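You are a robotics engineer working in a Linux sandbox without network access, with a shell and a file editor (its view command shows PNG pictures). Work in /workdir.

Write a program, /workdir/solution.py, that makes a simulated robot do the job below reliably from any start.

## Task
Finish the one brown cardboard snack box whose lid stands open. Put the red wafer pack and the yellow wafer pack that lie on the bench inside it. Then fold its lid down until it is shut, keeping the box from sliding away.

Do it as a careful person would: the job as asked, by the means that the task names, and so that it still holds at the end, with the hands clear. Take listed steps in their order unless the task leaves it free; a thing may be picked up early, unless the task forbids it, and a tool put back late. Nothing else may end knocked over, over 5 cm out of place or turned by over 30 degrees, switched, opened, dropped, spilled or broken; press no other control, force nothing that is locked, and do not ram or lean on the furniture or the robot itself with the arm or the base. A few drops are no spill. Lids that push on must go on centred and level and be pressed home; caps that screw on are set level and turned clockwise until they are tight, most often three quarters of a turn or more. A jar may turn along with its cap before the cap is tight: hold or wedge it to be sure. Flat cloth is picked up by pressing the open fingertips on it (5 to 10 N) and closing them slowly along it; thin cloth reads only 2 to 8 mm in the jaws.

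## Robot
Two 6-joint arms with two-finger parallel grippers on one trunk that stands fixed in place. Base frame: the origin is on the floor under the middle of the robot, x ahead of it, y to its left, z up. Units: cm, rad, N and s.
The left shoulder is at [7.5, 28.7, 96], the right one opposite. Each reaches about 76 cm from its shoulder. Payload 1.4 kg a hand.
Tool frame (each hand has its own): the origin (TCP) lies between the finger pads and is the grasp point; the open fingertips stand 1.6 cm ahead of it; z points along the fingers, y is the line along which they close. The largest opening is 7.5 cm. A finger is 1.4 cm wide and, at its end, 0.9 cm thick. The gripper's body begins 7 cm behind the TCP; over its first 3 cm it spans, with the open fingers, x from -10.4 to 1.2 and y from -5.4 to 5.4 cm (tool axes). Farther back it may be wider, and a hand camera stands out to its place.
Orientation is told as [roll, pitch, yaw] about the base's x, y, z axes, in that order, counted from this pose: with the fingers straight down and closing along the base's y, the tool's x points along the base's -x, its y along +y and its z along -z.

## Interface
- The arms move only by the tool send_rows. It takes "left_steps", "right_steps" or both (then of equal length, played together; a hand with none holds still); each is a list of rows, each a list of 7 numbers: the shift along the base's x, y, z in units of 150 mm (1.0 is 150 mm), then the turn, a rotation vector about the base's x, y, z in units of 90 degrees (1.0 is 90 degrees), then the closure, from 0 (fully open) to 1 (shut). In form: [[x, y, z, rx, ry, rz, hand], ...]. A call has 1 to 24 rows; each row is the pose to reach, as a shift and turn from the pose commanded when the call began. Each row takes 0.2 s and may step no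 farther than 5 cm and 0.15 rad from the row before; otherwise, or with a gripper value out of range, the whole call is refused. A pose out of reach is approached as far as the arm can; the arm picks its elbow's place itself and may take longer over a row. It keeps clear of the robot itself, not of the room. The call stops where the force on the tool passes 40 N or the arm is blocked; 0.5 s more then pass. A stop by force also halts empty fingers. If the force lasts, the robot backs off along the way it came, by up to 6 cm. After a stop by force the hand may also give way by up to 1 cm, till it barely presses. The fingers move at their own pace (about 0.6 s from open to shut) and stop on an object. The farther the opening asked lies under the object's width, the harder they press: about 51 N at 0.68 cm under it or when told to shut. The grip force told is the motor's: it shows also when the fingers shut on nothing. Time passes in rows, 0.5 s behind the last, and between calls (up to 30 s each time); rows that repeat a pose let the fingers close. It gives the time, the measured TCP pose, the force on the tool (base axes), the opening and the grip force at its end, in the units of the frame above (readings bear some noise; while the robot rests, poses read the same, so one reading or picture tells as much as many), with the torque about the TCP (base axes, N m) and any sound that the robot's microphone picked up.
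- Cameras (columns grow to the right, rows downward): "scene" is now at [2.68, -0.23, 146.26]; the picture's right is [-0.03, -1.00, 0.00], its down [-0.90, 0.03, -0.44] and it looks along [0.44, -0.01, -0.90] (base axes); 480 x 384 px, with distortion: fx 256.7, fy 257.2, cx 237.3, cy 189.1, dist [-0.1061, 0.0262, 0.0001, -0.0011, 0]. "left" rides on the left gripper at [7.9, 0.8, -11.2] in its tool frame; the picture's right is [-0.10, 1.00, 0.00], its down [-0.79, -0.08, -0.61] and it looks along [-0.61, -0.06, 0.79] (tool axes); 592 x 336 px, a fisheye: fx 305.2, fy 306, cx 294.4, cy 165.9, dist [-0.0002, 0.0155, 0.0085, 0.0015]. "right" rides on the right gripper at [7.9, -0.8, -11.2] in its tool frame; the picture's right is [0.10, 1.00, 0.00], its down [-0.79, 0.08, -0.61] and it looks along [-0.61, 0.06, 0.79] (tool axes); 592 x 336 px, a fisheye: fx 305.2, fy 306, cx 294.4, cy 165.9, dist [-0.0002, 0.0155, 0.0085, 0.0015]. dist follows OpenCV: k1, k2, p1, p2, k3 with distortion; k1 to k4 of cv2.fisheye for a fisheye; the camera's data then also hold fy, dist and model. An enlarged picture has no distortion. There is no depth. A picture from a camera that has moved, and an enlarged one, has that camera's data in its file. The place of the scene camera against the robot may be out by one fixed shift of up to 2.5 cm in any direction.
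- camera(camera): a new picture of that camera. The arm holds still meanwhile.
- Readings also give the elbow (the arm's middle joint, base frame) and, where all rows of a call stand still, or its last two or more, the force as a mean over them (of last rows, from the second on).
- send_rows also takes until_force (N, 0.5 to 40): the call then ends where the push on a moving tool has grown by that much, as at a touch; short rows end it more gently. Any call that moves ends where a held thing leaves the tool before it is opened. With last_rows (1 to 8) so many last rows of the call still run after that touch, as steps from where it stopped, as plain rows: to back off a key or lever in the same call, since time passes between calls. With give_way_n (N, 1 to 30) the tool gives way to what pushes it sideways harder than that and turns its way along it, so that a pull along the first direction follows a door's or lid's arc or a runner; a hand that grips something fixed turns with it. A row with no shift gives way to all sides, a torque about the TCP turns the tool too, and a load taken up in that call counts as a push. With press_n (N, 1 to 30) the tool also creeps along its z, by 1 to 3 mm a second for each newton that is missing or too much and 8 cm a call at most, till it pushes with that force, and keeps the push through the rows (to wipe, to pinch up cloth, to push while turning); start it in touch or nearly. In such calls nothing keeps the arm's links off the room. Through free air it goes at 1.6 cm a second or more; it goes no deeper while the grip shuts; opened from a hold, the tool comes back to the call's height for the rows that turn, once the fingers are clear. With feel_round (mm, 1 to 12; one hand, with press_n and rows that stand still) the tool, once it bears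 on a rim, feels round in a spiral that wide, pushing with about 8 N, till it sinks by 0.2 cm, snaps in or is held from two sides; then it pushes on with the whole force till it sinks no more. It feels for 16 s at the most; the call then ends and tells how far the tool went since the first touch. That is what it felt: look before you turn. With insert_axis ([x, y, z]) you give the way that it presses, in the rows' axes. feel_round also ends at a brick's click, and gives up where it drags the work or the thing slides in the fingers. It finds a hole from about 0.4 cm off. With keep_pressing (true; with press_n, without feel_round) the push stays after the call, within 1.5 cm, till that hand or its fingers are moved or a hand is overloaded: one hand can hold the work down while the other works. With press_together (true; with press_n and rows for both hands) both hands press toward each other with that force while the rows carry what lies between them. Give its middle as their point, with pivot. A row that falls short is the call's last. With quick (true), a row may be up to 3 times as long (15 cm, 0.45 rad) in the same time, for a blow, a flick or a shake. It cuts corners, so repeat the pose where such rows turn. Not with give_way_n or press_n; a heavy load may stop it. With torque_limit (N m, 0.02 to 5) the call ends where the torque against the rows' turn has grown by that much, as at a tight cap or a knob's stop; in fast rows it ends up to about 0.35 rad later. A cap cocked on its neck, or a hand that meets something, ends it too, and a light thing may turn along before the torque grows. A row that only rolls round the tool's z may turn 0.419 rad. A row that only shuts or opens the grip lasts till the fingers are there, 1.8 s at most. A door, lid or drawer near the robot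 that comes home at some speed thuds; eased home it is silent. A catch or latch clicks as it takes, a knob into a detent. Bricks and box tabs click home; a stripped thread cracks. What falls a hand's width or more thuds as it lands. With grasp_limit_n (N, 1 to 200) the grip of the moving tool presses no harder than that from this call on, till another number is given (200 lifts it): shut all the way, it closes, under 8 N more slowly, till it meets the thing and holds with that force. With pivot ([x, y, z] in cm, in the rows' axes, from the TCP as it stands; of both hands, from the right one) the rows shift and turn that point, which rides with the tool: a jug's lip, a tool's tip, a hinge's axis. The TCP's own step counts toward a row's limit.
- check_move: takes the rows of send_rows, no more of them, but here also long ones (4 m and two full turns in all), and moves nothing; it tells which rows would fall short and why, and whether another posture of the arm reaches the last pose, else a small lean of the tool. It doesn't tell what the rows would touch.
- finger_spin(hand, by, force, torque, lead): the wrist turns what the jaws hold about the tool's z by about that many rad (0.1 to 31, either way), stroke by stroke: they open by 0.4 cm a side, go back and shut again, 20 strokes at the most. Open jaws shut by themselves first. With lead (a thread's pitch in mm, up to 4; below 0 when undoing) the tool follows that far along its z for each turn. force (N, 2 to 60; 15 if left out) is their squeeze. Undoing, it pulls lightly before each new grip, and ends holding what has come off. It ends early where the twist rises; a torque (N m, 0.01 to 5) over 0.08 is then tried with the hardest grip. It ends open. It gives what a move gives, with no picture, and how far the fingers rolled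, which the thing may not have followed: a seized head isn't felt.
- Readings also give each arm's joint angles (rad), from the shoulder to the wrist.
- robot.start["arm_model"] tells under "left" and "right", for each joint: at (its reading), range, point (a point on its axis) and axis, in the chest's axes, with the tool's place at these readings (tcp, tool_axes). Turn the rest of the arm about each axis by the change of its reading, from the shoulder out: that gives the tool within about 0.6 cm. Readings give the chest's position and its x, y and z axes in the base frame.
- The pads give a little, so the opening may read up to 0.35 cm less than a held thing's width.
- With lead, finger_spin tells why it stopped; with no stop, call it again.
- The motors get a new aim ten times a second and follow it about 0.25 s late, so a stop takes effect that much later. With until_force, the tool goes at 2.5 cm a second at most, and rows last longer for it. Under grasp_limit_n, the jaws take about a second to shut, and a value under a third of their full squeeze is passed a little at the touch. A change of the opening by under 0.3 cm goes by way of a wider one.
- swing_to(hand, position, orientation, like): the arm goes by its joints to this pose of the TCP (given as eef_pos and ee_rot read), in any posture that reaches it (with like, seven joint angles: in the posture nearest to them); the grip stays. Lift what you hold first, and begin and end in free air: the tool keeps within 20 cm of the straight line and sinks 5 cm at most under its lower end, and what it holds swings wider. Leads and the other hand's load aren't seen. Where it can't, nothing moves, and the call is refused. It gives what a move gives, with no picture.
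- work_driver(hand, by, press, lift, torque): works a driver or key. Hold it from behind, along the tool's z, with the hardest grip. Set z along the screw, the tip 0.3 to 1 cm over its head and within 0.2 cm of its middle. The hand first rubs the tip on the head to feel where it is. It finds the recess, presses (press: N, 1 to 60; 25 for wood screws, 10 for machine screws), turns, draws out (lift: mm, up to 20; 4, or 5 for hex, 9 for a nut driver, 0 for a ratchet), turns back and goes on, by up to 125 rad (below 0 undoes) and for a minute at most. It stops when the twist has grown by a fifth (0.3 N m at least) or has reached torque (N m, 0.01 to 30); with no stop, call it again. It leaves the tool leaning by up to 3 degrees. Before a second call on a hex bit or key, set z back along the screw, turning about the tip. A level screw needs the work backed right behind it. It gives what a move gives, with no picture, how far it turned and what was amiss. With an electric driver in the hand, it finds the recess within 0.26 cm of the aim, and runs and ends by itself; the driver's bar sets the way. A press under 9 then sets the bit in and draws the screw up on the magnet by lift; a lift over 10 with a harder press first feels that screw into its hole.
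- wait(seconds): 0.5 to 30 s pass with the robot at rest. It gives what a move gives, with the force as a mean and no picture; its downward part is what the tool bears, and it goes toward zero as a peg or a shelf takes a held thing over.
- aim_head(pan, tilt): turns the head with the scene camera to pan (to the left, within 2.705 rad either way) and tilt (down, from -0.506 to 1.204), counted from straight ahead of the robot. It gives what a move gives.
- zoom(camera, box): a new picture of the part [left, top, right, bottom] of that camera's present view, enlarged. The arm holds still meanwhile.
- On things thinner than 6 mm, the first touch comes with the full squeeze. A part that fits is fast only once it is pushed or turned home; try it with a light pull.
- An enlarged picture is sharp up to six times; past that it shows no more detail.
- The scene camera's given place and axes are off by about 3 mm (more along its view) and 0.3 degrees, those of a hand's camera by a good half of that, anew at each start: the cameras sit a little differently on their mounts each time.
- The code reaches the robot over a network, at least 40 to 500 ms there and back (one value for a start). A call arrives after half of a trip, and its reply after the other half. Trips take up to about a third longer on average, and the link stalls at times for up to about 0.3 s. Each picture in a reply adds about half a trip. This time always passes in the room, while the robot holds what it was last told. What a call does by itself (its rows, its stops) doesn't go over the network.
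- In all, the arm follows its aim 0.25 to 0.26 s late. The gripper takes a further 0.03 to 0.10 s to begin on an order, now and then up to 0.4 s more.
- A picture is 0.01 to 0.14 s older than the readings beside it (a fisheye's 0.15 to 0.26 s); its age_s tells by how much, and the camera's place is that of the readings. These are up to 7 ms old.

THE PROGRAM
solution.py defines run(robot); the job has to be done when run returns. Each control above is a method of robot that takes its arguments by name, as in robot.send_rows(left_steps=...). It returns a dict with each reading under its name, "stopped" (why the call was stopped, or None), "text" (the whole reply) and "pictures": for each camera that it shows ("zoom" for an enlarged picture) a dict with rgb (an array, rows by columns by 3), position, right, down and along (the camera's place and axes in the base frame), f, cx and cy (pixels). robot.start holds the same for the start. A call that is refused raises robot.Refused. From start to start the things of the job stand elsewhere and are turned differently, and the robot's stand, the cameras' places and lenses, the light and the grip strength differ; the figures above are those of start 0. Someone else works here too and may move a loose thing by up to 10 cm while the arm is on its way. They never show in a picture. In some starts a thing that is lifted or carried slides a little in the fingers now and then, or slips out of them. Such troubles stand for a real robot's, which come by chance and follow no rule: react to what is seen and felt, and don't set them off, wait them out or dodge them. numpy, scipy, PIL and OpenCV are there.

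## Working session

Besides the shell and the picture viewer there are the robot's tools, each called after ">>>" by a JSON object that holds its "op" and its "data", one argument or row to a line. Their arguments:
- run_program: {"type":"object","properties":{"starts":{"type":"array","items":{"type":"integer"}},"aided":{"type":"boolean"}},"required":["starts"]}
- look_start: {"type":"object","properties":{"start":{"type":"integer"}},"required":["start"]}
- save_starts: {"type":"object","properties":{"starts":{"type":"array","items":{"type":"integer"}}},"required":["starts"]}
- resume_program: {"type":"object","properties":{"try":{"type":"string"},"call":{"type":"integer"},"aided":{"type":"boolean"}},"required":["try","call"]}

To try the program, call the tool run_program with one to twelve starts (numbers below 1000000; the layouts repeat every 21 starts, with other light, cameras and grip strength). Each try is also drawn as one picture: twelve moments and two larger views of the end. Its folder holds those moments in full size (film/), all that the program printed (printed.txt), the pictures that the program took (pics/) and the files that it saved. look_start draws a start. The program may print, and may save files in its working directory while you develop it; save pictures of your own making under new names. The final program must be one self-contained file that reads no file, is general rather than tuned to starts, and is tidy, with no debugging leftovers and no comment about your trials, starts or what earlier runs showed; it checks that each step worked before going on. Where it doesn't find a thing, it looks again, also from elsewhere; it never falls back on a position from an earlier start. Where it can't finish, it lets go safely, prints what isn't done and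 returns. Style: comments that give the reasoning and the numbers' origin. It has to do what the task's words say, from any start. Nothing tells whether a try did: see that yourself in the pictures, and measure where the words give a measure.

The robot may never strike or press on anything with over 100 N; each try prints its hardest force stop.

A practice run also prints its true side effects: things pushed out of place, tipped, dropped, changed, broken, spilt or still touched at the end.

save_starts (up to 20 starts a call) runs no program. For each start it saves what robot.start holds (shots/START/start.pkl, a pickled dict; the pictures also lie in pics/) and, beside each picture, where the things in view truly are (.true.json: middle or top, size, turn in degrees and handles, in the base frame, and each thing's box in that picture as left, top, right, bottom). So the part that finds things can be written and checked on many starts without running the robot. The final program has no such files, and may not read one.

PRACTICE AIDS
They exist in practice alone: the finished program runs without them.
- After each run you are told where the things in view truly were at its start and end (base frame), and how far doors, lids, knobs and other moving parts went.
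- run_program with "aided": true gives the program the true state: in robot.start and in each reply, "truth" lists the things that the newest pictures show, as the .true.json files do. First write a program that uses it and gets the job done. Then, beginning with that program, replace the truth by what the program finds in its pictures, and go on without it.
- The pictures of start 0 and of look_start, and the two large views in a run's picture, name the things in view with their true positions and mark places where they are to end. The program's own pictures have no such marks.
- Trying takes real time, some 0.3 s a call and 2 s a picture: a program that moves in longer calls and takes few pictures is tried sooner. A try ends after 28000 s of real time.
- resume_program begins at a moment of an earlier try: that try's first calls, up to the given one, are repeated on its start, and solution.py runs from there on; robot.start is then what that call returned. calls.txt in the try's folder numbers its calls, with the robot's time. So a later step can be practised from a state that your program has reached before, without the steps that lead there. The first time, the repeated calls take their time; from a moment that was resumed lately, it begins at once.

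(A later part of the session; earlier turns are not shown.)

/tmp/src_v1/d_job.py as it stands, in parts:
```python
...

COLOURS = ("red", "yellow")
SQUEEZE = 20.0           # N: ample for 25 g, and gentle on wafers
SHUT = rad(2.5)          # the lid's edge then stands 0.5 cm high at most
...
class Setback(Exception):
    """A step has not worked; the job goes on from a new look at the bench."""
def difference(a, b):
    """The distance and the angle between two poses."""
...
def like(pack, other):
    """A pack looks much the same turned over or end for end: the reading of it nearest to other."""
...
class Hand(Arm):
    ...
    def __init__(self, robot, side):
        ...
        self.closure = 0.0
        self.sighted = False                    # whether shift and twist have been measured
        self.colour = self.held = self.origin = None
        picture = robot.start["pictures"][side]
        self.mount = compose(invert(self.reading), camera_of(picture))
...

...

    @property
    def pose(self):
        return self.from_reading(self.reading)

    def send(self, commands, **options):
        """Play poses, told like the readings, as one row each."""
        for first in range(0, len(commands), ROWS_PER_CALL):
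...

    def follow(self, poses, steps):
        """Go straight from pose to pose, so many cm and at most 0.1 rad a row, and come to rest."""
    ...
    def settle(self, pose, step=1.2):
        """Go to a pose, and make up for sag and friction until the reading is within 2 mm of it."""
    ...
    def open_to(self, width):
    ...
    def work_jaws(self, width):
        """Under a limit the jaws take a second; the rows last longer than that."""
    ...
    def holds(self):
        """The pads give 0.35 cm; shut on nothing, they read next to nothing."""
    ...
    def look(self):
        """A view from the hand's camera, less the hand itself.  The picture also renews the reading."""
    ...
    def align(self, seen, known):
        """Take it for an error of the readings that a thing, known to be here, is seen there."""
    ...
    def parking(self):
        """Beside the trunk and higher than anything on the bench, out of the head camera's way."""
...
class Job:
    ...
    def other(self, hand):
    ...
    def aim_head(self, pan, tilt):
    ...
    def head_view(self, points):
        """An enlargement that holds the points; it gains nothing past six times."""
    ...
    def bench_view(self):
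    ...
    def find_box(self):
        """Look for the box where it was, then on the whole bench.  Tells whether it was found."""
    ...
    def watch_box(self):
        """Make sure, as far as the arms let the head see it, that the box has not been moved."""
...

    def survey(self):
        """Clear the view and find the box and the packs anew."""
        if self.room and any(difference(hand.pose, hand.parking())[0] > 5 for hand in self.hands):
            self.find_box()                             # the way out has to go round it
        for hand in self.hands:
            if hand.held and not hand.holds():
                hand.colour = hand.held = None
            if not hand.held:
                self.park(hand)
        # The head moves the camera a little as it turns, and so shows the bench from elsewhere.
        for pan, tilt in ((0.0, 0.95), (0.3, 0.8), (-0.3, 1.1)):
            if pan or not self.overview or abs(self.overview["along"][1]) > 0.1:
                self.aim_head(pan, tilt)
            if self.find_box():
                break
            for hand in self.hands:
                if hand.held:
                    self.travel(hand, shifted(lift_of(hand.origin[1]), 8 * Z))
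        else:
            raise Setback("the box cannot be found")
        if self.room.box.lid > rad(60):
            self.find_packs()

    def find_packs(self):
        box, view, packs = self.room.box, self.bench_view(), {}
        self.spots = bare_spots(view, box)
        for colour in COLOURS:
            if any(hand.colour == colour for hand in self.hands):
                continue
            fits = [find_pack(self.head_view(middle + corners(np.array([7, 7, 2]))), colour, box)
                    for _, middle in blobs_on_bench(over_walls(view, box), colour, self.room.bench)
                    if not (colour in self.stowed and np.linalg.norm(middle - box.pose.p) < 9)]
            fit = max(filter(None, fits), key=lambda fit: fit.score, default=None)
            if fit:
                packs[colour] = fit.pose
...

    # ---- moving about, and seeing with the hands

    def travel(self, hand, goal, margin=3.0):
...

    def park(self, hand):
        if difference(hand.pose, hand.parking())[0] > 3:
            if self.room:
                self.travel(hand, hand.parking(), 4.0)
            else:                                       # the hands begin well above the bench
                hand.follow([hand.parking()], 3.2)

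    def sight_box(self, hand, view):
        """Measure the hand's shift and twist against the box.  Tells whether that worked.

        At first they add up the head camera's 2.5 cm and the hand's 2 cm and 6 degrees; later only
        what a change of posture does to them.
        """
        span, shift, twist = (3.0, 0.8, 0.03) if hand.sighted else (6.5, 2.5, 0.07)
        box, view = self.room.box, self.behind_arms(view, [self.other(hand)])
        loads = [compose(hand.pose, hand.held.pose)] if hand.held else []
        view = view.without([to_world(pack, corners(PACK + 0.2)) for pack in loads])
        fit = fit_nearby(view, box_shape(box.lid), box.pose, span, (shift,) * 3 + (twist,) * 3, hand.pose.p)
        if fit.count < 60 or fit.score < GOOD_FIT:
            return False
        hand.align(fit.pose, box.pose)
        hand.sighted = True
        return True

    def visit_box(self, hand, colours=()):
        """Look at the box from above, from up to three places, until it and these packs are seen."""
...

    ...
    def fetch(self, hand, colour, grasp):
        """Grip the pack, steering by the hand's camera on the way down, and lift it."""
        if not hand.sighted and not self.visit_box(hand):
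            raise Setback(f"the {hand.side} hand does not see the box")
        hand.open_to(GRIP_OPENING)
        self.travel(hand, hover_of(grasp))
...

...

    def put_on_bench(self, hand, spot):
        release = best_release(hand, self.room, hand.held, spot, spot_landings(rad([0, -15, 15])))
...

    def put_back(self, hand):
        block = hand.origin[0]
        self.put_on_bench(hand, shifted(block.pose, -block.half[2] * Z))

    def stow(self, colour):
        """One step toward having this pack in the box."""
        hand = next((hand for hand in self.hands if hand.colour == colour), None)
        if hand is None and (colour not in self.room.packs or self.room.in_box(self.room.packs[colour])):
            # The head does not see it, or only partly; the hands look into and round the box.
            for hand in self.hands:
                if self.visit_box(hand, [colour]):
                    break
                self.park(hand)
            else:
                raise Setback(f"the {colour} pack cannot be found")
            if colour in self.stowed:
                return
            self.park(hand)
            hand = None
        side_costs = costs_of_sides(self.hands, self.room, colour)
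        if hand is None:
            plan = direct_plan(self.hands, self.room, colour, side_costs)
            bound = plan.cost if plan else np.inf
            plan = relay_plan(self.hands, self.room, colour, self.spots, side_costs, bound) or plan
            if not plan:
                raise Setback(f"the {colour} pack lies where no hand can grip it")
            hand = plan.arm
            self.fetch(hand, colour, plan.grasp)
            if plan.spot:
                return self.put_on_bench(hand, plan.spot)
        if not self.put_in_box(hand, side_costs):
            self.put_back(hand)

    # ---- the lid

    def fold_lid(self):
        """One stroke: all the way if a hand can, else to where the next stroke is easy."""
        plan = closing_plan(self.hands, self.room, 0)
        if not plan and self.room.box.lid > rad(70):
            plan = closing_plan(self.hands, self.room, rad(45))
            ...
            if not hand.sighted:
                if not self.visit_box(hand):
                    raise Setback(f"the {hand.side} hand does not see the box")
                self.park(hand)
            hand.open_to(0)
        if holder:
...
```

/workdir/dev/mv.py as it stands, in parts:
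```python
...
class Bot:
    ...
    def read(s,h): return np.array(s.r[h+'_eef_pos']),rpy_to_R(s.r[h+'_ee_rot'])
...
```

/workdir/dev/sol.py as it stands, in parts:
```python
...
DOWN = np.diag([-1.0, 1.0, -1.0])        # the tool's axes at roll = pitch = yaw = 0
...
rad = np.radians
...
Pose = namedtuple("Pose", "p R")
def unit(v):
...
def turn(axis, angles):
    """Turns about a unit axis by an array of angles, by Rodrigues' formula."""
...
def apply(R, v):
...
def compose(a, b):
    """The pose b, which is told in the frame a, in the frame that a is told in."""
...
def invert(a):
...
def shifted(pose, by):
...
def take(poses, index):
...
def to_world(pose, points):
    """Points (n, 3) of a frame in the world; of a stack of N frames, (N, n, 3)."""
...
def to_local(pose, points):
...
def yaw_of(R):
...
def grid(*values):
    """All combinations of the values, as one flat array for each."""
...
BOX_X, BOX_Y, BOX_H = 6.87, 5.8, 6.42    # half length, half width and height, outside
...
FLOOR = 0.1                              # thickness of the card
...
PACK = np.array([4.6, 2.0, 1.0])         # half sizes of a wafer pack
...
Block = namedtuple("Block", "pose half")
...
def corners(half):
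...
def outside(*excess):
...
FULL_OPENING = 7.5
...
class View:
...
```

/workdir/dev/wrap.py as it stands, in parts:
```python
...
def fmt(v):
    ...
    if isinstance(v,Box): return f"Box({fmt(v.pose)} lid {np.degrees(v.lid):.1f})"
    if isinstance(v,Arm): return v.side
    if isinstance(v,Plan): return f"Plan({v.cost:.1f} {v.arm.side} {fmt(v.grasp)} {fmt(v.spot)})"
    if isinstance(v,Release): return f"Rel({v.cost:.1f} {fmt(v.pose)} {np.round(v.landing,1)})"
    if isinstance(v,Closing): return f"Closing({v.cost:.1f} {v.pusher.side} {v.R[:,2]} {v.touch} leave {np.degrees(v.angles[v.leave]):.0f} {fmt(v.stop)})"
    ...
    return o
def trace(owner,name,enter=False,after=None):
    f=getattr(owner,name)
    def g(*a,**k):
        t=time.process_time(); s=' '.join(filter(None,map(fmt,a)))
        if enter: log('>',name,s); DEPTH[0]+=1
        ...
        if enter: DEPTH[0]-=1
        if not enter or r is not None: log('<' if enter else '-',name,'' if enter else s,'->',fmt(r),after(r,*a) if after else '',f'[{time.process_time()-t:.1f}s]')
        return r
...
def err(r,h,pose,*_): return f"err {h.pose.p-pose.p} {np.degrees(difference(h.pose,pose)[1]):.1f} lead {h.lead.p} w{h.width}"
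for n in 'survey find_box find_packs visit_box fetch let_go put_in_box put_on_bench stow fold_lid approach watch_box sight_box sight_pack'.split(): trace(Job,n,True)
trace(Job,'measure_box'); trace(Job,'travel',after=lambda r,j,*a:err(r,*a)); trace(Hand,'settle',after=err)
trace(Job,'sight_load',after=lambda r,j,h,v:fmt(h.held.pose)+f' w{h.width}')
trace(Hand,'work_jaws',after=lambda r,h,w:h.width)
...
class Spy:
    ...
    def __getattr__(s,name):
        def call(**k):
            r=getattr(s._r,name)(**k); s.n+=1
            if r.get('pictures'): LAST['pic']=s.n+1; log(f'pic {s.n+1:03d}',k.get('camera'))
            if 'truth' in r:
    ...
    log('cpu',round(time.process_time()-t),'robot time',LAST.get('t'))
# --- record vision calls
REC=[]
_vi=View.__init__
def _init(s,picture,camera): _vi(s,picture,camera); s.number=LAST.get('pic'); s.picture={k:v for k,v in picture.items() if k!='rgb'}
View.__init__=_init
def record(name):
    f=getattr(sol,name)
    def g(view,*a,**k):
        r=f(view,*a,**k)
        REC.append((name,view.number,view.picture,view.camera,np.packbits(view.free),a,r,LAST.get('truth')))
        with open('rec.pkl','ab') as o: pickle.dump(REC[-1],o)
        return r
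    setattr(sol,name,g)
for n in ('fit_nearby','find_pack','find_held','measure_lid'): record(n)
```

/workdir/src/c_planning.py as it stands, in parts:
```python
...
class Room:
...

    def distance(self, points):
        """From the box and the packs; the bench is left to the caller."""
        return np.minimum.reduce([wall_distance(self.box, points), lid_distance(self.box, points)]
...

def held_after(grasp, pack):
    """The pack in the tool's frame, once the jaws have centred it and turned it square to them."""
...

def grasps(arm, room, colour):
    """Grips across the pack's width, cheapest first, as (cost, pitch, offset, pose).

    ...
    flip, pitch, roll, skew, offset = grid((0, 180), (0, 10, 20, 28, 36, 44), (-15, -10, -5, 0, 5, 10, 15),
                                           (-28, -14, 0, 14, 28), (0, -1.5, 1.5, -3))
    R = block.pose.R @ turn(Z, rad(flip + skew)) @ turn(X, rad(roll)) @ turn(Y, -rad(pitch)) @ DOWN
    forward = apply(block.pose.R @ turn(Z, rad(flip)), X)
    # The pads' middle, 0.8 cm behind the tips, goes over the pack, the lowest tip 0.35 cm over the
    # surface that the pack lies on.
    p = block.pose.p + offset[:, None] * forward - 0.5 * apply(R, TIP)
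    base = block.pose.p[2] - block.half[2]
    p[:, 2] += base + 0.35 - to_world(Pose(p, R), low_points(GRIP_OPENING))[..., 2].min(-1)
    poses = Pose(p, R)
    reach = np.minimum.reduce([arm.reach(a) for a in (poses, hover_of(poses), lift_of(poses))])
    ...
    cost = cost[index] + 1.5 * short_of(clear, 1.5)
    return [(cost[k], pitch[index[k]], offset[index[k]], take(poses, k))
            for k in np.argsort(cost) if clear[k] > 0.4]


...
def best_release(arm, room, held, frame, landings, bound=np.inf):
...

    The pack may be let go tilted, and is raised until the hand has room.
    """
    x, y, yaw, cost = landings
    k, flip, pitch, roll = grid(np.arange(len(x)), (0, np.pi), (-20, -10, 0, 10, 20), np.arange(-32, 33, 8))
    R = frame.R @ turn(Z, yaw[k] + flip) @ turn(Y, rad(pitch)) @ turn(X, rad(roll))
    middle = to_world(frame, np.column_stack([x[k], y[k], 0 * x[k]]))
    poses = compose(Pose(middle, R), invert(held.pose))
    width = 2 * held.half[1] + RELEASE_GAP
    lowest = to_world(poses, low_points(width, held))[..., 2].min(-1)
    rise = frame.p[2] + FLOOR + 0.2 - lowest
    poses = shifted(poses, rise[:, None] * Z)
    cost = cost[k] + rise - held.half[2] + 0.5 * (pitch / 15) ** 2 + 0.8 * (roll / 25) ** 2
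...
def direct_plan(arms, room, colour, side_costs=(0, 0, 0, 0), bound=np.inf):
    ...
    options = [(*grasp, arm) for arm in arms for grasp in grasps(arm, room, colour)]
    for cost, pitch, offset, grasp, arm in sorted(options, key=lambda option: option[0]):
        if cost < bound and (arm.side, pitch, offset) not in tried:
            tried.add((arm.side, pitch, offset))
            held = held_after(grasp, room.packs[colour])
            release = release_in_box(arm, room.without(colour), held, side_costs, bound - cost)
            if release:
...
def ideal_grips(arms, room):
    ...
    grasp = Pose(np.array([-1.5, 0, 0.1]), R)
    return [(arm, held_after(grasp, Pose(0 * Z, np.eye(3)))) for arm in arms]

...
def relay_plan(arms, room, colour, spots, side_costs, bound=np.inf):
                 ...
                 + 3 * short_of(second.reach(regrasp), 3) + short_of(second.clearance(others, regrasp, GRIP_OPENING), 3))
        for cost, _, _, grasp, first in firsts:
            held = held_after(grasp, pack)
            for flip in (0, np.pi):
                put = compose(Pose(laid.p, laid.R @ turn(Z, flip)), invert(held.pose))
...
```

```bash
cd /workdir && python3 - <<'E'
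p='src/c_planning.py'; s=open(p).read()
a=s.index('def held_after('); b=s.index('def grasps(')
s=s[:a]+'''def seat_after(grasp, pack):
    """The pack's pose in the tool's frame, once the jaws have centred it and turned it square."""
    local = compose(invert(grasp), pack)
    x = unit(local.R[:, 0] * [1, 0, 1])
    square = np.column_stack([x, Y, np.cross(x, Y)])
    quarters = np.rint(np.arctan2(square[:, 2] @ local.R[:, 1], local.R[1, 1]) / (np.pi / 2))
    return Pose(local.p * [1, 0, 1], square @ turn(X, quarters * np.pi / 2))


def gripped(seat):
    """A held pack as a block with its y across the jaws and its z on the side of the palm."""
    across, x = 1 + np.abs(seat.R[1, 1:]).argmax(), seat.R[:, 0]
    z = unit(np.cross(x, Y))
    z = z * np.sign(z @ (WRIST - 8 * X))
    return Block(Pose(seat.p, np.column_stack([x, np.cross(z, x), z])), PACK[[0, across, 3 - across]])


'''+s[b:]
s=s.replace('''    R = block.pose.R @ turn(Z, rad(flip + skew)) @ turn(X, rad(roll)) @ turn(Y, -rad(pitch)) @ DOWN
    forward = apply(block.pose.R @ turn(Z, rad(flip)), X)
    # The pads' middle, 0.8 cm behind the tips, goes over the pack, the lowest tip 0.35 cm over the
    # surface that the pack lies on.
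    p = block.pose.p + offset[:, None] * forward - 0.5 * apply(R, TIP)
    base = block.pose.p[2] - block.half[2]
    p[:, 2] += base + 0.35 - to_world(Pose(p, R), low_points(GRIP_OPENING))[..., 2].min(-1)
''','''    heading = np.arctan2(-block.pose.R[0, 1], block.pose.R[1, 1])
    R = turn(Z, heading + rad(flip + skew)) @ turn(X, rad(roll)) @ turn(Y, -rad(pitch)) @ DOWN
    # The pads' middle, 0.8 cm behind the tips, goes over the pack, the lowest tip 0.35 cm over its
    # underside.
    middle = block.pose.p + np.outer(offset * np.cos(rad(flip)), block.pose.R[:, 0])
    p = middle - 0.5 * apply(R, TIP)
    p[:, 2] += middle[:, 2] - block.half[2] + 0.35 - to_world(Pose(p, R), low_points(GRIP_OPENING))[..., 2].min(-1)
''')
s=s.replace('''    return [(cost[k], pitch[index[k]], offset[index[k]], take(poses, k))
            for k in np.argsort(cost) if clear[k] > 0.4]
''','''    return [(cost[k], take(poses, k)) for k in np.argsort(cost) if clear[k] > 0.4]
''')
s=s.replace("cheapest first, as (cost, pitch, offset, pose).","cheapest first, as (cost, pose).")
s=s.replace("(-28, -14, 0, 14, 28), (0, -1.5, 1.5, -3))","(-28, -14, 0, 14, 28), (0, -1.5, 1.5, -3, 3))")
s=s.replace('''    k, flip, pitch, roll = grid(np.arange(len(x)), (0, np.pi), (-20, -10, 0, 10, 20), np.arange(-32, 33, 8))
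    R = frame.R @ turn(Z, yaw[k] + flip) @ turn(Y, rad(pitch)) @ turn(X, rad(roll))
    middle = to_world(frame, np.column_stack([x[k], y[k], 0 * x[k]]))
''','''    k, flip, pitch, roll = grid(np.arange(len(x)), (0, np.pi), (-48, -33, -20, -10, 0, 10, 20, 33, 48),
                                np.arange(-32, 33, 8))
    flat = frame.R @ turn(Z, yaw[k] + flip)
    R = flat @ turn(Y, rad(pitch)) @ turn(X, rad(roll))
    lowest = held.half * np.column_stack([np.sign(pitch), -np.sign(roll), -np.ones(len(k))])
    middle = to_world(frame, np.column_stack([x[k], y[k], 0 * x[k]])) + apply(flat - R, lowest) * [1, 1, 0]
''')
s=s.replace('''    The pack may be let go tilted, and is raised until the hand has room.
''','''    The pack may be let go tilted: it then flops about its lowest corner.  It is raised until the
    hand has room.
''')
s=s.replace('''    lowest = to_world(poses, low_points(width, held))[..., 2].min(-1)
    rise = frame.p[2] + FLOOR + 0.2 - lowest
''','''    rise = frame.p[2] + FLOOR + 0.2 - to_world(poses, low_points(width, held))[..., 2].min(-1)
''')
s=s.replace('''    for cost, pitch, offset, grasp, arm in sorted(options, key=lambda option: option[0]):
        if cost < bound and (arm.side, pitch, offset) not in tried:
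            tried.add((arm.side, pitch, offset))
            held = held_after(grasp, room.packs[colour])
''','''    for cost, grasp, arm in sorted(options, key=lambda option: option[0]):
        held = gripped(seat_after(grasp, room.packs[colour]))
        kind = arm.side, round(held.pose.p @ held.pose.R[:, 0] / 1.5), round(np.arcsin(held.pose.R[2, 0]) / 0.15)
        if cost < bound and kind not in tried:          # grips that hold the pack alike end alike
            tried.add(kind)
''')
s=s.replace("[(arm, held_after(grasp, Pose(0 * Z, np.eye(3)))) for arm in arms]","[(arm, gripped(seat_after(grasp, Pose(0 * Z, np.eye(3))))) for arm in arms]")
s=s.replace('''        for cost, _, _, grasp, first in firsts:
            held = held_after(grasp, pack)
''','''        for cost, grasp, first in firsts:
            held = gripped(seat_after(grasp, pack))
''')
s=s.replace('''    def distance(self, points):
        """From the box''','''    def over_floor(self, pack):
        return bool((np.abs(to_local(self.box.pose, pack.p)[:2]) < [BOX_X, BOX_Y]).all())

    def distance(self, points):
        """From the box''')
open(p,'w').write(s)

p='src/d_job.py'; s=open(p).read()
s=s.replace('COLOURS = ("red", "yellow")\n','')
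s=s.replace('''        self.sighted = False                    # whether shift and twist have been measured
        self.colour = self.held = self.origin = None
''','''        self.sighted = None                     # shift and twist as last measured at the box
        self.colour = self.seat = None          # the pack in the jaws and its pose there
        self.origin = None                      # where that pack lay, and the pose that gripped it
''')
s=s.replace('''    def send(self, commands, **options):
''','''    @property
    def held(self):
        return self.seat and gripped(self.seat)

    def send(self, commands, **options):
''')
s=s.replace('''        hand.align(fit.pose, box.pose)
        hand.sighted = True
''','''        hand.align(fit.pose, box.pose)
        hand.sighted = hand.shift, hand.twist
''')
a=s.index('    def survey(self):'); b=s.index('    # ---- moving about')
s=s[:a]+'''    def survey(self):
        """Clear the view and find the box and the packs anew."""
        if self.room and any(difference(hand.pose, hand.parking())[0] > 5 for hand in self.hands):
            self.find_box()                             # the way out has to go round it
        for hand in self.hands:
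            if not hand.holds():
                hand.colour = hand.seat = None
            self.park(hand)
        # The head moves the camera a little as it turns, and so shows the bench from elsewhere.
        for pan, tilt in ((0.0, 0.95), (0.3, 0.8), (-0.3, 1.1)):
            if pan or not self.overview or abs(self.overview["along"][1]) > 0.1:
                self.aim_head(pan, tilt)
            if self.find_box():
                return self.find_packs()
        raise Setback("the box cannot be found")

    def find_packs(self):
        """A pack that a hand has seen in the box counts as in it until the head sees it outside."""
        box, view, packs = self.room.box, self.bench_view(), {}
        self.spots = bare_spots(view, box)
        around = view.without([to_world(box.pose, 1.1 * box_shape(0).faces.reshape(-1, 3))])
        for colour in set(COLOURS) - {hand.colour for hand in self.hands}:
            stowed = colour in self.stowed
            fits = [find_pack(self.head_view(middle + corners(np.array([7, 7, 2]))), colour, box)
                    for _, middle in blobs_on_bench(around if stowed else view, colour, self.room.bench)]
            fit = max(filter(None, fits), key=lambda fit: fit.score, default=None)
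            if fit and not (stowed and (fit.score < 0.8 or self.room.over_floor(fit.pose))):
                packs[colour] = fit.pose
                self.stowed.pop(colour, None)
            elif stowed:
                packs[colour] = compose(box.pose, self.stowed[colour])
        self.room = Room(box, packs)

'''+s[b:]
a=s.index('    def park(self, hand):'); b=s.index('    def sight_box(')
s=s[:a]+'''    def park(self, hand):
        """Take the hand out of the head camera's way.  With a load it stays low over the bench."""
        goal = hand.parking()
        if hand.held:
            places = [shifted(lift_of(hand.origin[1]), up * Z) for up in (0, 6, 12, 18)]
            goal = max(places, key=lambda pose: min(hand.clearance(self.room, pose, hand.width, hand.held), 2.5))
        if difference(hand.pose, goal)[0] > 3:
            if self.room:
                self.travel(hand, goal, 4.0)
            else:                                       # the hands begin well above the bench
                hand.follow([goal], 3.2)

'''+s[b:]
s=s.replace('''        loads = [compose(hand.pose, hand.held.pose)] if hand.held else []
        view = view.without([to_world(pack, corners(PACK + 0.2)) for pack in loads])
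''','''        if hand.seat:
            view = view.without([to_world(compose(hand.pose, hand.seat), corners(PACK + 0.2))])
''')
s=s.replace("span, shift, twist = (3.0, 0.8, 0.03) if","span, shift, twist = (2.0, 0.5, 0.02) if")
a=s.index('    def visit_box('); b=s.index('    def put_on_bench(')
s=s[:a]+'''    def visit_box(self, hand, colour=None):
        """Look at the box from above, from up to three places, until it is measured and, if a colour
        is named, that pack is seen in it or clearly seen elsewhere.  Returns the pack's best fit."""
        hand.open_to(FULL_OPENING)
        fits, seen = [], False
        for pose in box_looks(hand, self.room, 3.5 if hand.sighted else 6.5):
            self.travel(hand, pose)
            view = hand.look()
            self.watch_box()
            if not self.sight_box(hand, view):
                hand.sighted = None
                if not self.sight_box(hand, view):
                    continue
            seen, view.camera = True, compose(hand.pose, hand.mount)
            # In the box a pack may lie on the other.
            fit = colour and find_pack(view, colour, self.room.box, 0.3, 0.03, (0, 2 * PACK[2]))
            fits += [fit] if fit else []
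            if not colour or fit and fit.score > (0.75 if self.room.in_box(fit.pose) else SURE_PACK):
                break
        if not seen:
            raise Setback(f"the {hand.side} hand does not see the box")
        return max(fits, key=lambda fit: fit.score + 0.1 * self.room.in_box(fit.pose), default=None)

    def look_for(self, hand, colour):
        """Look into and round the box for a pack.  Tells whether it was found."""
        fit = self.visit_box(hand, colour)
        if fit:
            self.room = self.room.having(colour, fit.pose)
            if self.room.in_box(fit.pose):
                self.stowed[colour] = compose(invert(self.room.box.pose), fit.pose)
        return bool(fit)

    def sight_pack(self, hand, colour):
        """Measure the pack with the hand's camera.  Tells whether it lies as it was thought to.

        Up to 1.3 cm and 7 degrees the readings are taken to be off, beyond that the pack.
        """
        known = self.room.packs[colour]
        height = max(to_world(known, corners(PACK))[:, 2].min() - self.room.bench, 0)
        fit = find_pack(hand.look(), colour, self.room.box, 0.7, 0.025, (height,), known)
        if not fit:
            raise Setback(f"the {colour} pack is not where it was")
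        seen = like(fit.pose, known)
        if np.linalg.norm((seen.p - known.p)[:2]) > 1.3 or difference(seen, known)[1] > 0.12:
            self.room = self.room.having(colour, fit.pose)
            return False
        hand.align(seen, known)
        return True

    def sight_load(self, hand, view):
        """Make sure that the pack is still held, and measure how it sits between the jaws."""
        if not hand.holds():
            raise Setback(f"the {hand.colour} pack has slipped out")
        view = copy.copy(view)
        view.camera = hand.mount
        fit = find_held(view, hand.colour, hand.seat)
        if fit:
            hand.seat = seat_after(Pose(0 * Z, np.eye(3)), fit.pose)

    # ---- the packs

    def fetch(self, hand, colour, grasp):
        """Grip the pack, steering by the hand's camera on the way down, and lift it.

        Returns False, with the pack's new place noted, if it does not lie where it was thought to.
        """
        if not hand.sighted:
            self.visit_box(hand)
        hand.open_to(GRIP_OPENING)
        self.travel(hand, hover_of(grasp))
        self.watch_box()
        try:
            for back in (3.0, 0.0, 0.0):
                if not self.sight_pack(hand, colour):
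                    return False
                hand.settle(shifted(grasp, -back * grasp.R[:, 2]))
            hand.work_jaws(0)
            hand.seat = seat_after(hand.pose, self.room.packs[colour])
            if not hand.holds():
                hand.seat = None
                hand.work_jaws(GRIP_OPENING)
                raise Setback(f"the grip on the {colour} pack has failed")
            hand.colour, hand.origin = colour, (self.room.packs[colour], grasp)
            self.room = self.room.without(colour)
            hand.follow([shifted(grasp, 0.8 * Z), lift_of(grasp)], 1.0)
        finally:
            if not hand.seat:
                hand.follow([hover_of(grasp)], 1.5)
            hand.shift, hand.twist = hand.sighted
        self.sight_load(hand, hand.look())
        return True

    def let_go(self, hand, release):
        """Lower the pack from the entry, open the jaws a little and draw them out the same way."""
        try:
            hand.settle(release.entry)
            hand.settle(release.pose, 1.0)
            if not hand.holds():
                raise Setback(f"the {hand.colour} pack has slipped out")
            hand.work_jaws(2 * hand.held.half[1] + RELEASE_GAP)
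            hand.colour = hand.seat = None
        finally:
            hand.follow([release.entry], 1.2)

    def put_in_box(self, hand, side_costs):
        """Returns False, with the pack still held, if the hand cannot get it in with this grip."""
        colour = hand.colour
        for _ in range(3):
            release = release_in_box(hand, self.room, hand.held, side_costs)
            if not release:
                return False
            planned = hand.seat
            self.travel(hand, release.entry)
            view = hand.look()
            self.sight_load(hand, view)
            self.watch_box()
            self.sight_box(hand, view)
            # The plan stands if the pack has not slid by more than the clearance allows for.
            distance, angle = difference(like(hand.seat, planned), planned)
            if distance + 0.5 * PACK[0] * angle < 0.6:
                self.let_go(hand, release)
                if not self.look_for(hand, colour):
                    raise Setback(f"the {colour} pack is not to be seen in the box")
                return True
        raise Setback(f"the {colour} pack does not keep still in the jaws")

'''+s[b:]
a=s.index('    def put_back('); b=s.index('    # ---- the lid')
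s=s[:a]+'''    def put_back(self, hand):
        pack = hand.origin[0]
        self.put_on_bench(hand, Pose(np.append(pack.p[:2], self.room.bench), turn(Z, yaw_of(pack.R))))

    def pick_up(self, colour, side_costs):
        """Plan a grip and make it, anew if the hand finds the pack elsewhere.  Returns the plan."""
        for _ in range(3):
            plan = direct_plan(self.hands, self.room, colour, side_costs)
            bound = plan.cost if plan else np.inf
            plan = relay_plan(self.hands, self.room, colour, self.spots, side_costs, bound) or plan
            if not plan:
                raise Setback(f"the {colour} pack lies where no hand can grip it")
            self.park(self.other(plan.arm))
            if self.fetch(plan.arm, colour, plan.grasp):
                return plan
        raise Setback(f"the {colour} pack does not keep its place")

    def stow(self, colour):
        """One step toward having this pack in the box."""
        hand = next((hand for hand in self.hands if hand.colour == colour), None)
        if not hand and (colour not in self.room.packs or self.room.over_floor(self.room.packs[colour])):
            # The head does not see it, or only over the box's wall: the hands have to look.
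            for looker in self.hands:
                if self.look_for(looker, colour):
                    break
                self.park(looker)
            else:
                raise Setback(f"the {colour} pack cannot be found")
            if colour in self.stowed:
                return
        side_costs = costs_of_sides(self.hands, self.room, colour)
        if not hand:
            _, hand, _, spot = self.pick_up(colour, side_costs)
            if spot:
                return self.put_on_bench(hand, spot)
        if not self.put_in_box(hand, side_costs):
            self.put_back(hand)

'''+s[b:]
s=s.replace('''                if not self.visit_box(hand):
                    raise Setback(f"the {hand.side} hand does not see the box")
                self.park(hand)
''','''                self.visit_box(hand)
                self.park(hand)
''')
open(p,'w').write(s)

p='dev/wrap.py'; s=open(p).read()
s=s.replace("'survey find_box find_packs visit_box fetch","'survey find_packs look_for visit_box fetch")
s=s.replace(" fold_lid approach watch_box sight_box sight_pack'"," fold_lid approach'")
s=s.replace("trace(Job,'measure_box');","trace(Job,'measure_box'); trace(Job,'watch_box',quiet=True);")
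s=s.replace("def trace(owner,name,enter=False,after=None):","def trace(owner,name,enter=False,after=None,quiet=False):")
s=s.replace("        if not enter or r is not None:","        if quiet: return r\n        if not enter or r is not None:")
s=s.replace("fmt(h.held.pose)+","fmt(h.held.pose)+")
s=s.replace("log(f'pic {s.n+1:03d}',k.get('camera'))","pass")
s=s[:s.index('# --- record vision')]+'''# --- record vision calls
import cv2
_vi=View.__init__
def _init(s,picture,camera): _vi(s,picture,camera); s.number=LAST.get('pic'); s.picture=picture
View.__init__=_init
SAVED=set()
def record(name):
    f=getattr(sol,name)
    def g(view,*a,**k):
        r=f(view,*a,**k)
        if view.number not in SAVED:
            SAVED.add(view.number); cv2.imwrite(f'v{view.number:03d}.png',np.ascontiguousarray(view.picture['rgb'][...,::-1]),[cv2.IMWRITE_PNG_COMPRESSION,1])
        meta={k:v for k,v in view.picture.items() if k!='rgb'}
        with open('rec.pkl','ab') as o: pickle.dump((name,view.number,meta,view.camera,np.packbits(view.free),a,r,LAST.get('truth')),o)
        return r
    setattr(sol,name,g)
for n in ('fit_nearby','find_pack','find_held','measure_lid'): record(n)
'''
s=s.replace("t=time.process_time(); s=' '.join(filter(None,map(fmt,a)))","t=time.process_time(); s=' '.join(filter(None,map(fmt,a[:2] if name in('find_pack','fit_nearby') else a)))")
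s=s.replace("    if isinstance(v,Arm): return v.side\n","    if isinstance(v,Arm): return v.side\n    if isinstance(v,View): return f'v{v.number:03d}'\n")
open(p,'w').write(s)
E
bash dev/build.sh; cd dev; python3 -c "import wrap"; python3 -m pyflakes sol.py 2>&1 | head; cat tp.py; df -h /workdir | tail -1
```

```text
python3.13: No module named pyflakes
from sol import *
import json,time,sys
np.set_printoptions(precision=1,suppress=True,linewidth=200)
def layout(s):
    th=json.load(open(f'../shots/{s}/pics/000_scene.true.json'))['things']
    b=[t for t in th if t['name']=='snack box' and 'top' in t][0]
    ps=sorted([t for t in th if t['name']=='wafer pack'],key=lambda t:t['centre'][1])
    box=Box(Pose(np.array(b['top'])-[0,0,.1],turn(Z,rad(b['yaw']))),LID_OPEN)
    return Room(box,{c:Pose(np.array(t['centre']),turn(Z,rad(t['yaw']))) for c,t in zip(('red','yellow'),ps)})
def describe(room,colour,plan,sc=(0,0,0,0)):
    if plan is None: return 'None',None
    held=held_after(plan.grasp,room.packs[colour])
    rel=release_in_box(plan.arm,room.without(colour),held,sc)
    P=compose(rel.pose,held.pose); g=lying(room.packs[colour]).pose.R.T@plan.grasp.R
    x,y,yaw=rel.landing
    land=compose(room.box.pose,Pose(np.array([x,y,1.1]),turn(Z,yaw)))
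    return f"{plan.arm.side[0]} c{plan.cost:.1f} rel{rel.cost:.1f} p{np.degrees(np.arcsin(abs(g[0,2]))):.0f} r{np.degrees(np.arcsin(abs(g[2,1]))):.0f} land({x},{y},{np.degrees(yaw):.0f}) drop{P.p[2]-72.1:.1f} tilt{np.degrees(np.arcsin(np.abs(P.R[2,:2])))}",land
if __name__=='__main__':
  arms=[Arm('left'),Arm('right')]
  for s in range(21):
    room=layout(s); t=time.time()
    p=direct_plan(arms,room,'red'); d,land=describe(room,'red',p); t1=time.time()-t
    d2=''
    if land is not None:
        r2=room.having('red',land); d2=describe(r2,'yellow',direct_plan(arms,r2,'yellow'))[0]
    print(s,d,'|',d2,f'{t1:.1f} {time.time()-t:.1f}',flush=True)
/dev/vda        252G  1.7G   80G   3% /
```

```bash
cd /workdir/dev && python3 - <<'E'
s=open('tp.py').read()
s=s.replace("held_after(plan.grasp,room.packs[colour])","gripped(seat_after(plan.grasp,room.packs[colour]))")
s=s.replace("p=direct_plan(arms,room,'red'); d,land=describe(room,'red',p); t1","sc=costs_of_sides(arms,room,'red'); p=direct_plan(arms,room,'red',sc); d,land=describe(room,'red',p,sc); t1")
s=s.replace("for s in range(21):","for s in (map(int,sys.argv[1:]) if sys.argv[1:] else range(21)):")
open('tp.py','w').write(s)
E
(OMP_NUM_THREADS=1 python3 tp.py $(seq 0 10) > /tmp/a.txt 2>&1 &  OMP_NUM_THREADS=1 python3 tp.py $(seq 11 20) > /tmp/b.txt 2>&1; wait); cat /tmp/a.txt /tmp/b.txt
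```

```text
0 r c3.8 rel3.8 p20 r0 land(0.8,-2.1,0) drop0.7 tilt[ 0. 16.] | l c4.3 rel4.3 p28 r0 land(0.0,2.1,0) drop3.2 tilt[ 0. 16.] 5.3 13.0
1 l c4.1 rel1.1 p32 r10 land(-2.2,0.0,90) drop0.5 tilt[0. 8.] | l c3.5 rel3.5 p36 r0 land(2.2,0.0,90) drop3.0 tilt[0. 8.] 3.0 5.5
2 r c1.1 rel1.1 p20 r0 land(2.2,0.0,90) drop0.5 tilt[0. 8.] | l c3.5 rel3.5 p36 r0 land(-2.2,0.0,90) drop3.0 tilt[0. 8.] 3.1 5.5
3 r c1.2 rel1.2 p28 r0 land(2.7,0.0,90) drop0.7 tilt[ 0. 16.] | l c6.2 rel6.2 p28 r0 land(0.0,0.0,-20) drop2.7 tilt[10.   7.9] 3.8 9.3
4 r c1.6 rel1.6 p36 r0 land(2.2,0.0,90) drop0.5 tilt[0. 8.] | l c4.8 rel2.9 p28 r10 land(-2.7,0.0,90) drop2.0 tilt[0. 8.] 2.6 3.8
5 r c4.3 rel2.6 p20 r10 land(-3.7,0.0,90) drop0.9 tilt[ 0. 24.] | l c2.1 rel2.1 p36 r0 land(2.2,0.0,90) drop1.5 tilt[0. 8.] 3.2 4.0
6 r c2.3 rel2.3 p20 r0 land(0.0,2.1,0) drop0.7 tilt[ 0. 16.] | l c4.5 rel4.5 p36 r0 land(0.0,-2.1,0) drop3.2 tilt[ 0. 16.] 3.2 5.3
7 r c1.4 rel1.4 p20 r0 land(2.2,0.0,90) drop0.5 tilt[0. 8.] | l c3.5 rel3.5 p36 r0 land(-2.2,0.0,90) drop3.0 tilt[0. 8.] 4.0 6.2
8 r c2.4 rel2.4 p20 r0 land(0.0,2.1,0) drop0.7 tilt[ 0. 16.] | l c4.3 rel4.3 p28 r0 land(0.0,-2.1,0) drop3.2 tilt[ 0. 16.] 3.5 6.9
9 r c7.0 rel5.9 p44 r5 land(-0.8,-2.1,0) drop1.5 tilt[10.  15.8] | l c5.0 rel4.0 p28 r10 land(0.0,2.5,0) drop2.5 tilt[10.  15.8] 2.5 3.9
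10 r c7.2 rel4.3 p44 r10 land(-0.8,-2.1,0) drop0.7 tilt[ 0. 16.] | l c4.3 rel4.3 p28 r0 land(0.0,2.1,0) drop3.2 tilt[ 0. 16.] 2.5 4.8
11 r c2.1 rel2.1 p36 r0 land(2.2,0.0,90) drop1.2 tilt[ 0. 16.] | l c6.1 rel6.1 p36 r0 land(0.0,0.0,0) drop2.7 tilt[0. 0.] 6.6 11.3
12 r c4.1 rel4.1 p28 r0 land(-0.8,-2.1,0) drop1.5 tilt[10.  15.8] | l c5.2 rel4.9 p36 r0 land(0.0,2.5,0) drop3.2 tilt[10.  23.6] 5.5 9.1
13 r c1.1 rel1.1 p20 r0 land(-2.2,0.0,90) drop0.5 tilt[0. 8.] | l c3.5 rel3.5 p36 r0 land(2.2,0.0,90) drop3.0 tilt[0. 8.] 3.6 6.4
14 r c1.1 rel1.1 p20 r0 land(-2.2,0.0,90) drop0.5 tilt[0. 8.] | l c5.1 rel2.8 p28 r15 land(2.7,0.0,90) drop2.0 tilt[0. 8.] 2.6 3.4
15 r c2.6 rel0.8 p28 r10 land(2.2,0.0,90) drop0.5 tilt[0. 8.] | l c3.4 rel3.1 p20 r5 land(-2.7,0.0,90) drop2.5 tilt[0. 8.] 1.8 3.5
16 r c2.4 rel2.4 p20 r0 land(0.0,2.1,0) drop0.7 tilt[ 0. 16.] | l c6.9 rel4.4 p41 r5 land(0.8,-2.1,0) drop3.2 tilt[ 0. 16.] 4.1 5.0
17 None |  1.0 1.0
18 r c3.4 rel3.4 p36 r0 land(-2.2,0.0,90) drop2.0 tilt[ 0. 24.] | l c3.5 rel3.5 p36 r0 land(2.2,0.0,90) drop3.0 tilt[0. 8.] 4.3 7.6
19 r c1.7 rel1.1 p36 r5 land(-2.7,0.0,90) drop0.7 tilt[ 0. 16.] | l c3.0 rel3.0 p28 r0 land(3.2,0.0,90) drop1.7 tilt[ 0. 16.] 1.0 2.4
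20 r c1.1 rel1.1 p20 r0 land(2.2,0.0,90) drop0.5 tilt[0. 8.] | l c3.5 rel3.5 p36 r0 land(-2.2,0.0,90) drop3.0 tilt[0. 8.] 2.4 3.8
```

>>> {"op": "run_program", "data": {
  "starts": [3],
  "aided": true
}}

```text
start 3: the program ran to its end; ended at 231 s after 121 calls; force stops 0; side effects: none; picture: runs/012_start3/film.png
truly, at the start (base frame, cm): wafer pack middle [62.7, -29.8, 72.0], turned 32.0 degrees; snack box top [58.1, -3.6, 71.1], turned -1.0 degrees; wafer pack middle [49.5, 17.0, 72.0], turned -93.0 degrees; lid middle [58.3, 4.8, 83.8], turned to 117.4 degrees (shut 0.0, open 115.0); snack box middle [58.1, -3.6, 74.2], turned -1.0 degrees
truly, at the end (base frame, cm): wafer pack middle [60.5, -3.3, 72.1], turned 91.0 degrees; snack box top [58.2, -3.6, 71.1], turned -1.0 degrees; wafer pack middle [56.2, -4.9, 73.4], turned 1.0 degrees; lid middle [58.2, -4.6, 77.0], turned to 0.8 degrees (shut 0.0, open 115.0)
truly, parts that move: lid turns from 0 (shut) to 115 (open) degrees: 117.4 at the start, -0 to 119.1 on the way, 0.8 at the end; left front corner flap turns from 0 (shut) to 90 (open) degrees: 3.6 at the start, 3.6 to 3.6 on the way, 3.6 at the end; front wall turns from 0 (shut) to 90 (open) degrees: 0 at the start, 0 to 0 on the way, 0 at the end; left front corner flap tab turns from 0 (shut) to 60 (open) degrees: -0 at the start, -0 to -0 on the way, -0 at the end; left front corner flap turns from 0 (shut) to 90 (open) degrees: 3.6 at the start, 3.6 to 3.6 on the way, 3.6 at the end; left front corner flap turns from 0 (shut) to 90 (open) degrees: 1.1 at the start, 1.1 to 1.1 on the way, 1.1 at the end; left side wall front tab turns from 0 (shut) to 60 (open) degrees: -0 at the start, -0 to -0 on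 the way, -0 at the end; front wall turns from 0 (shut) to 90 (open) degrees: 0 at the start, 0 to 0 on the way, 0 at the end
Both packs are in the box and its lid is shut.
```

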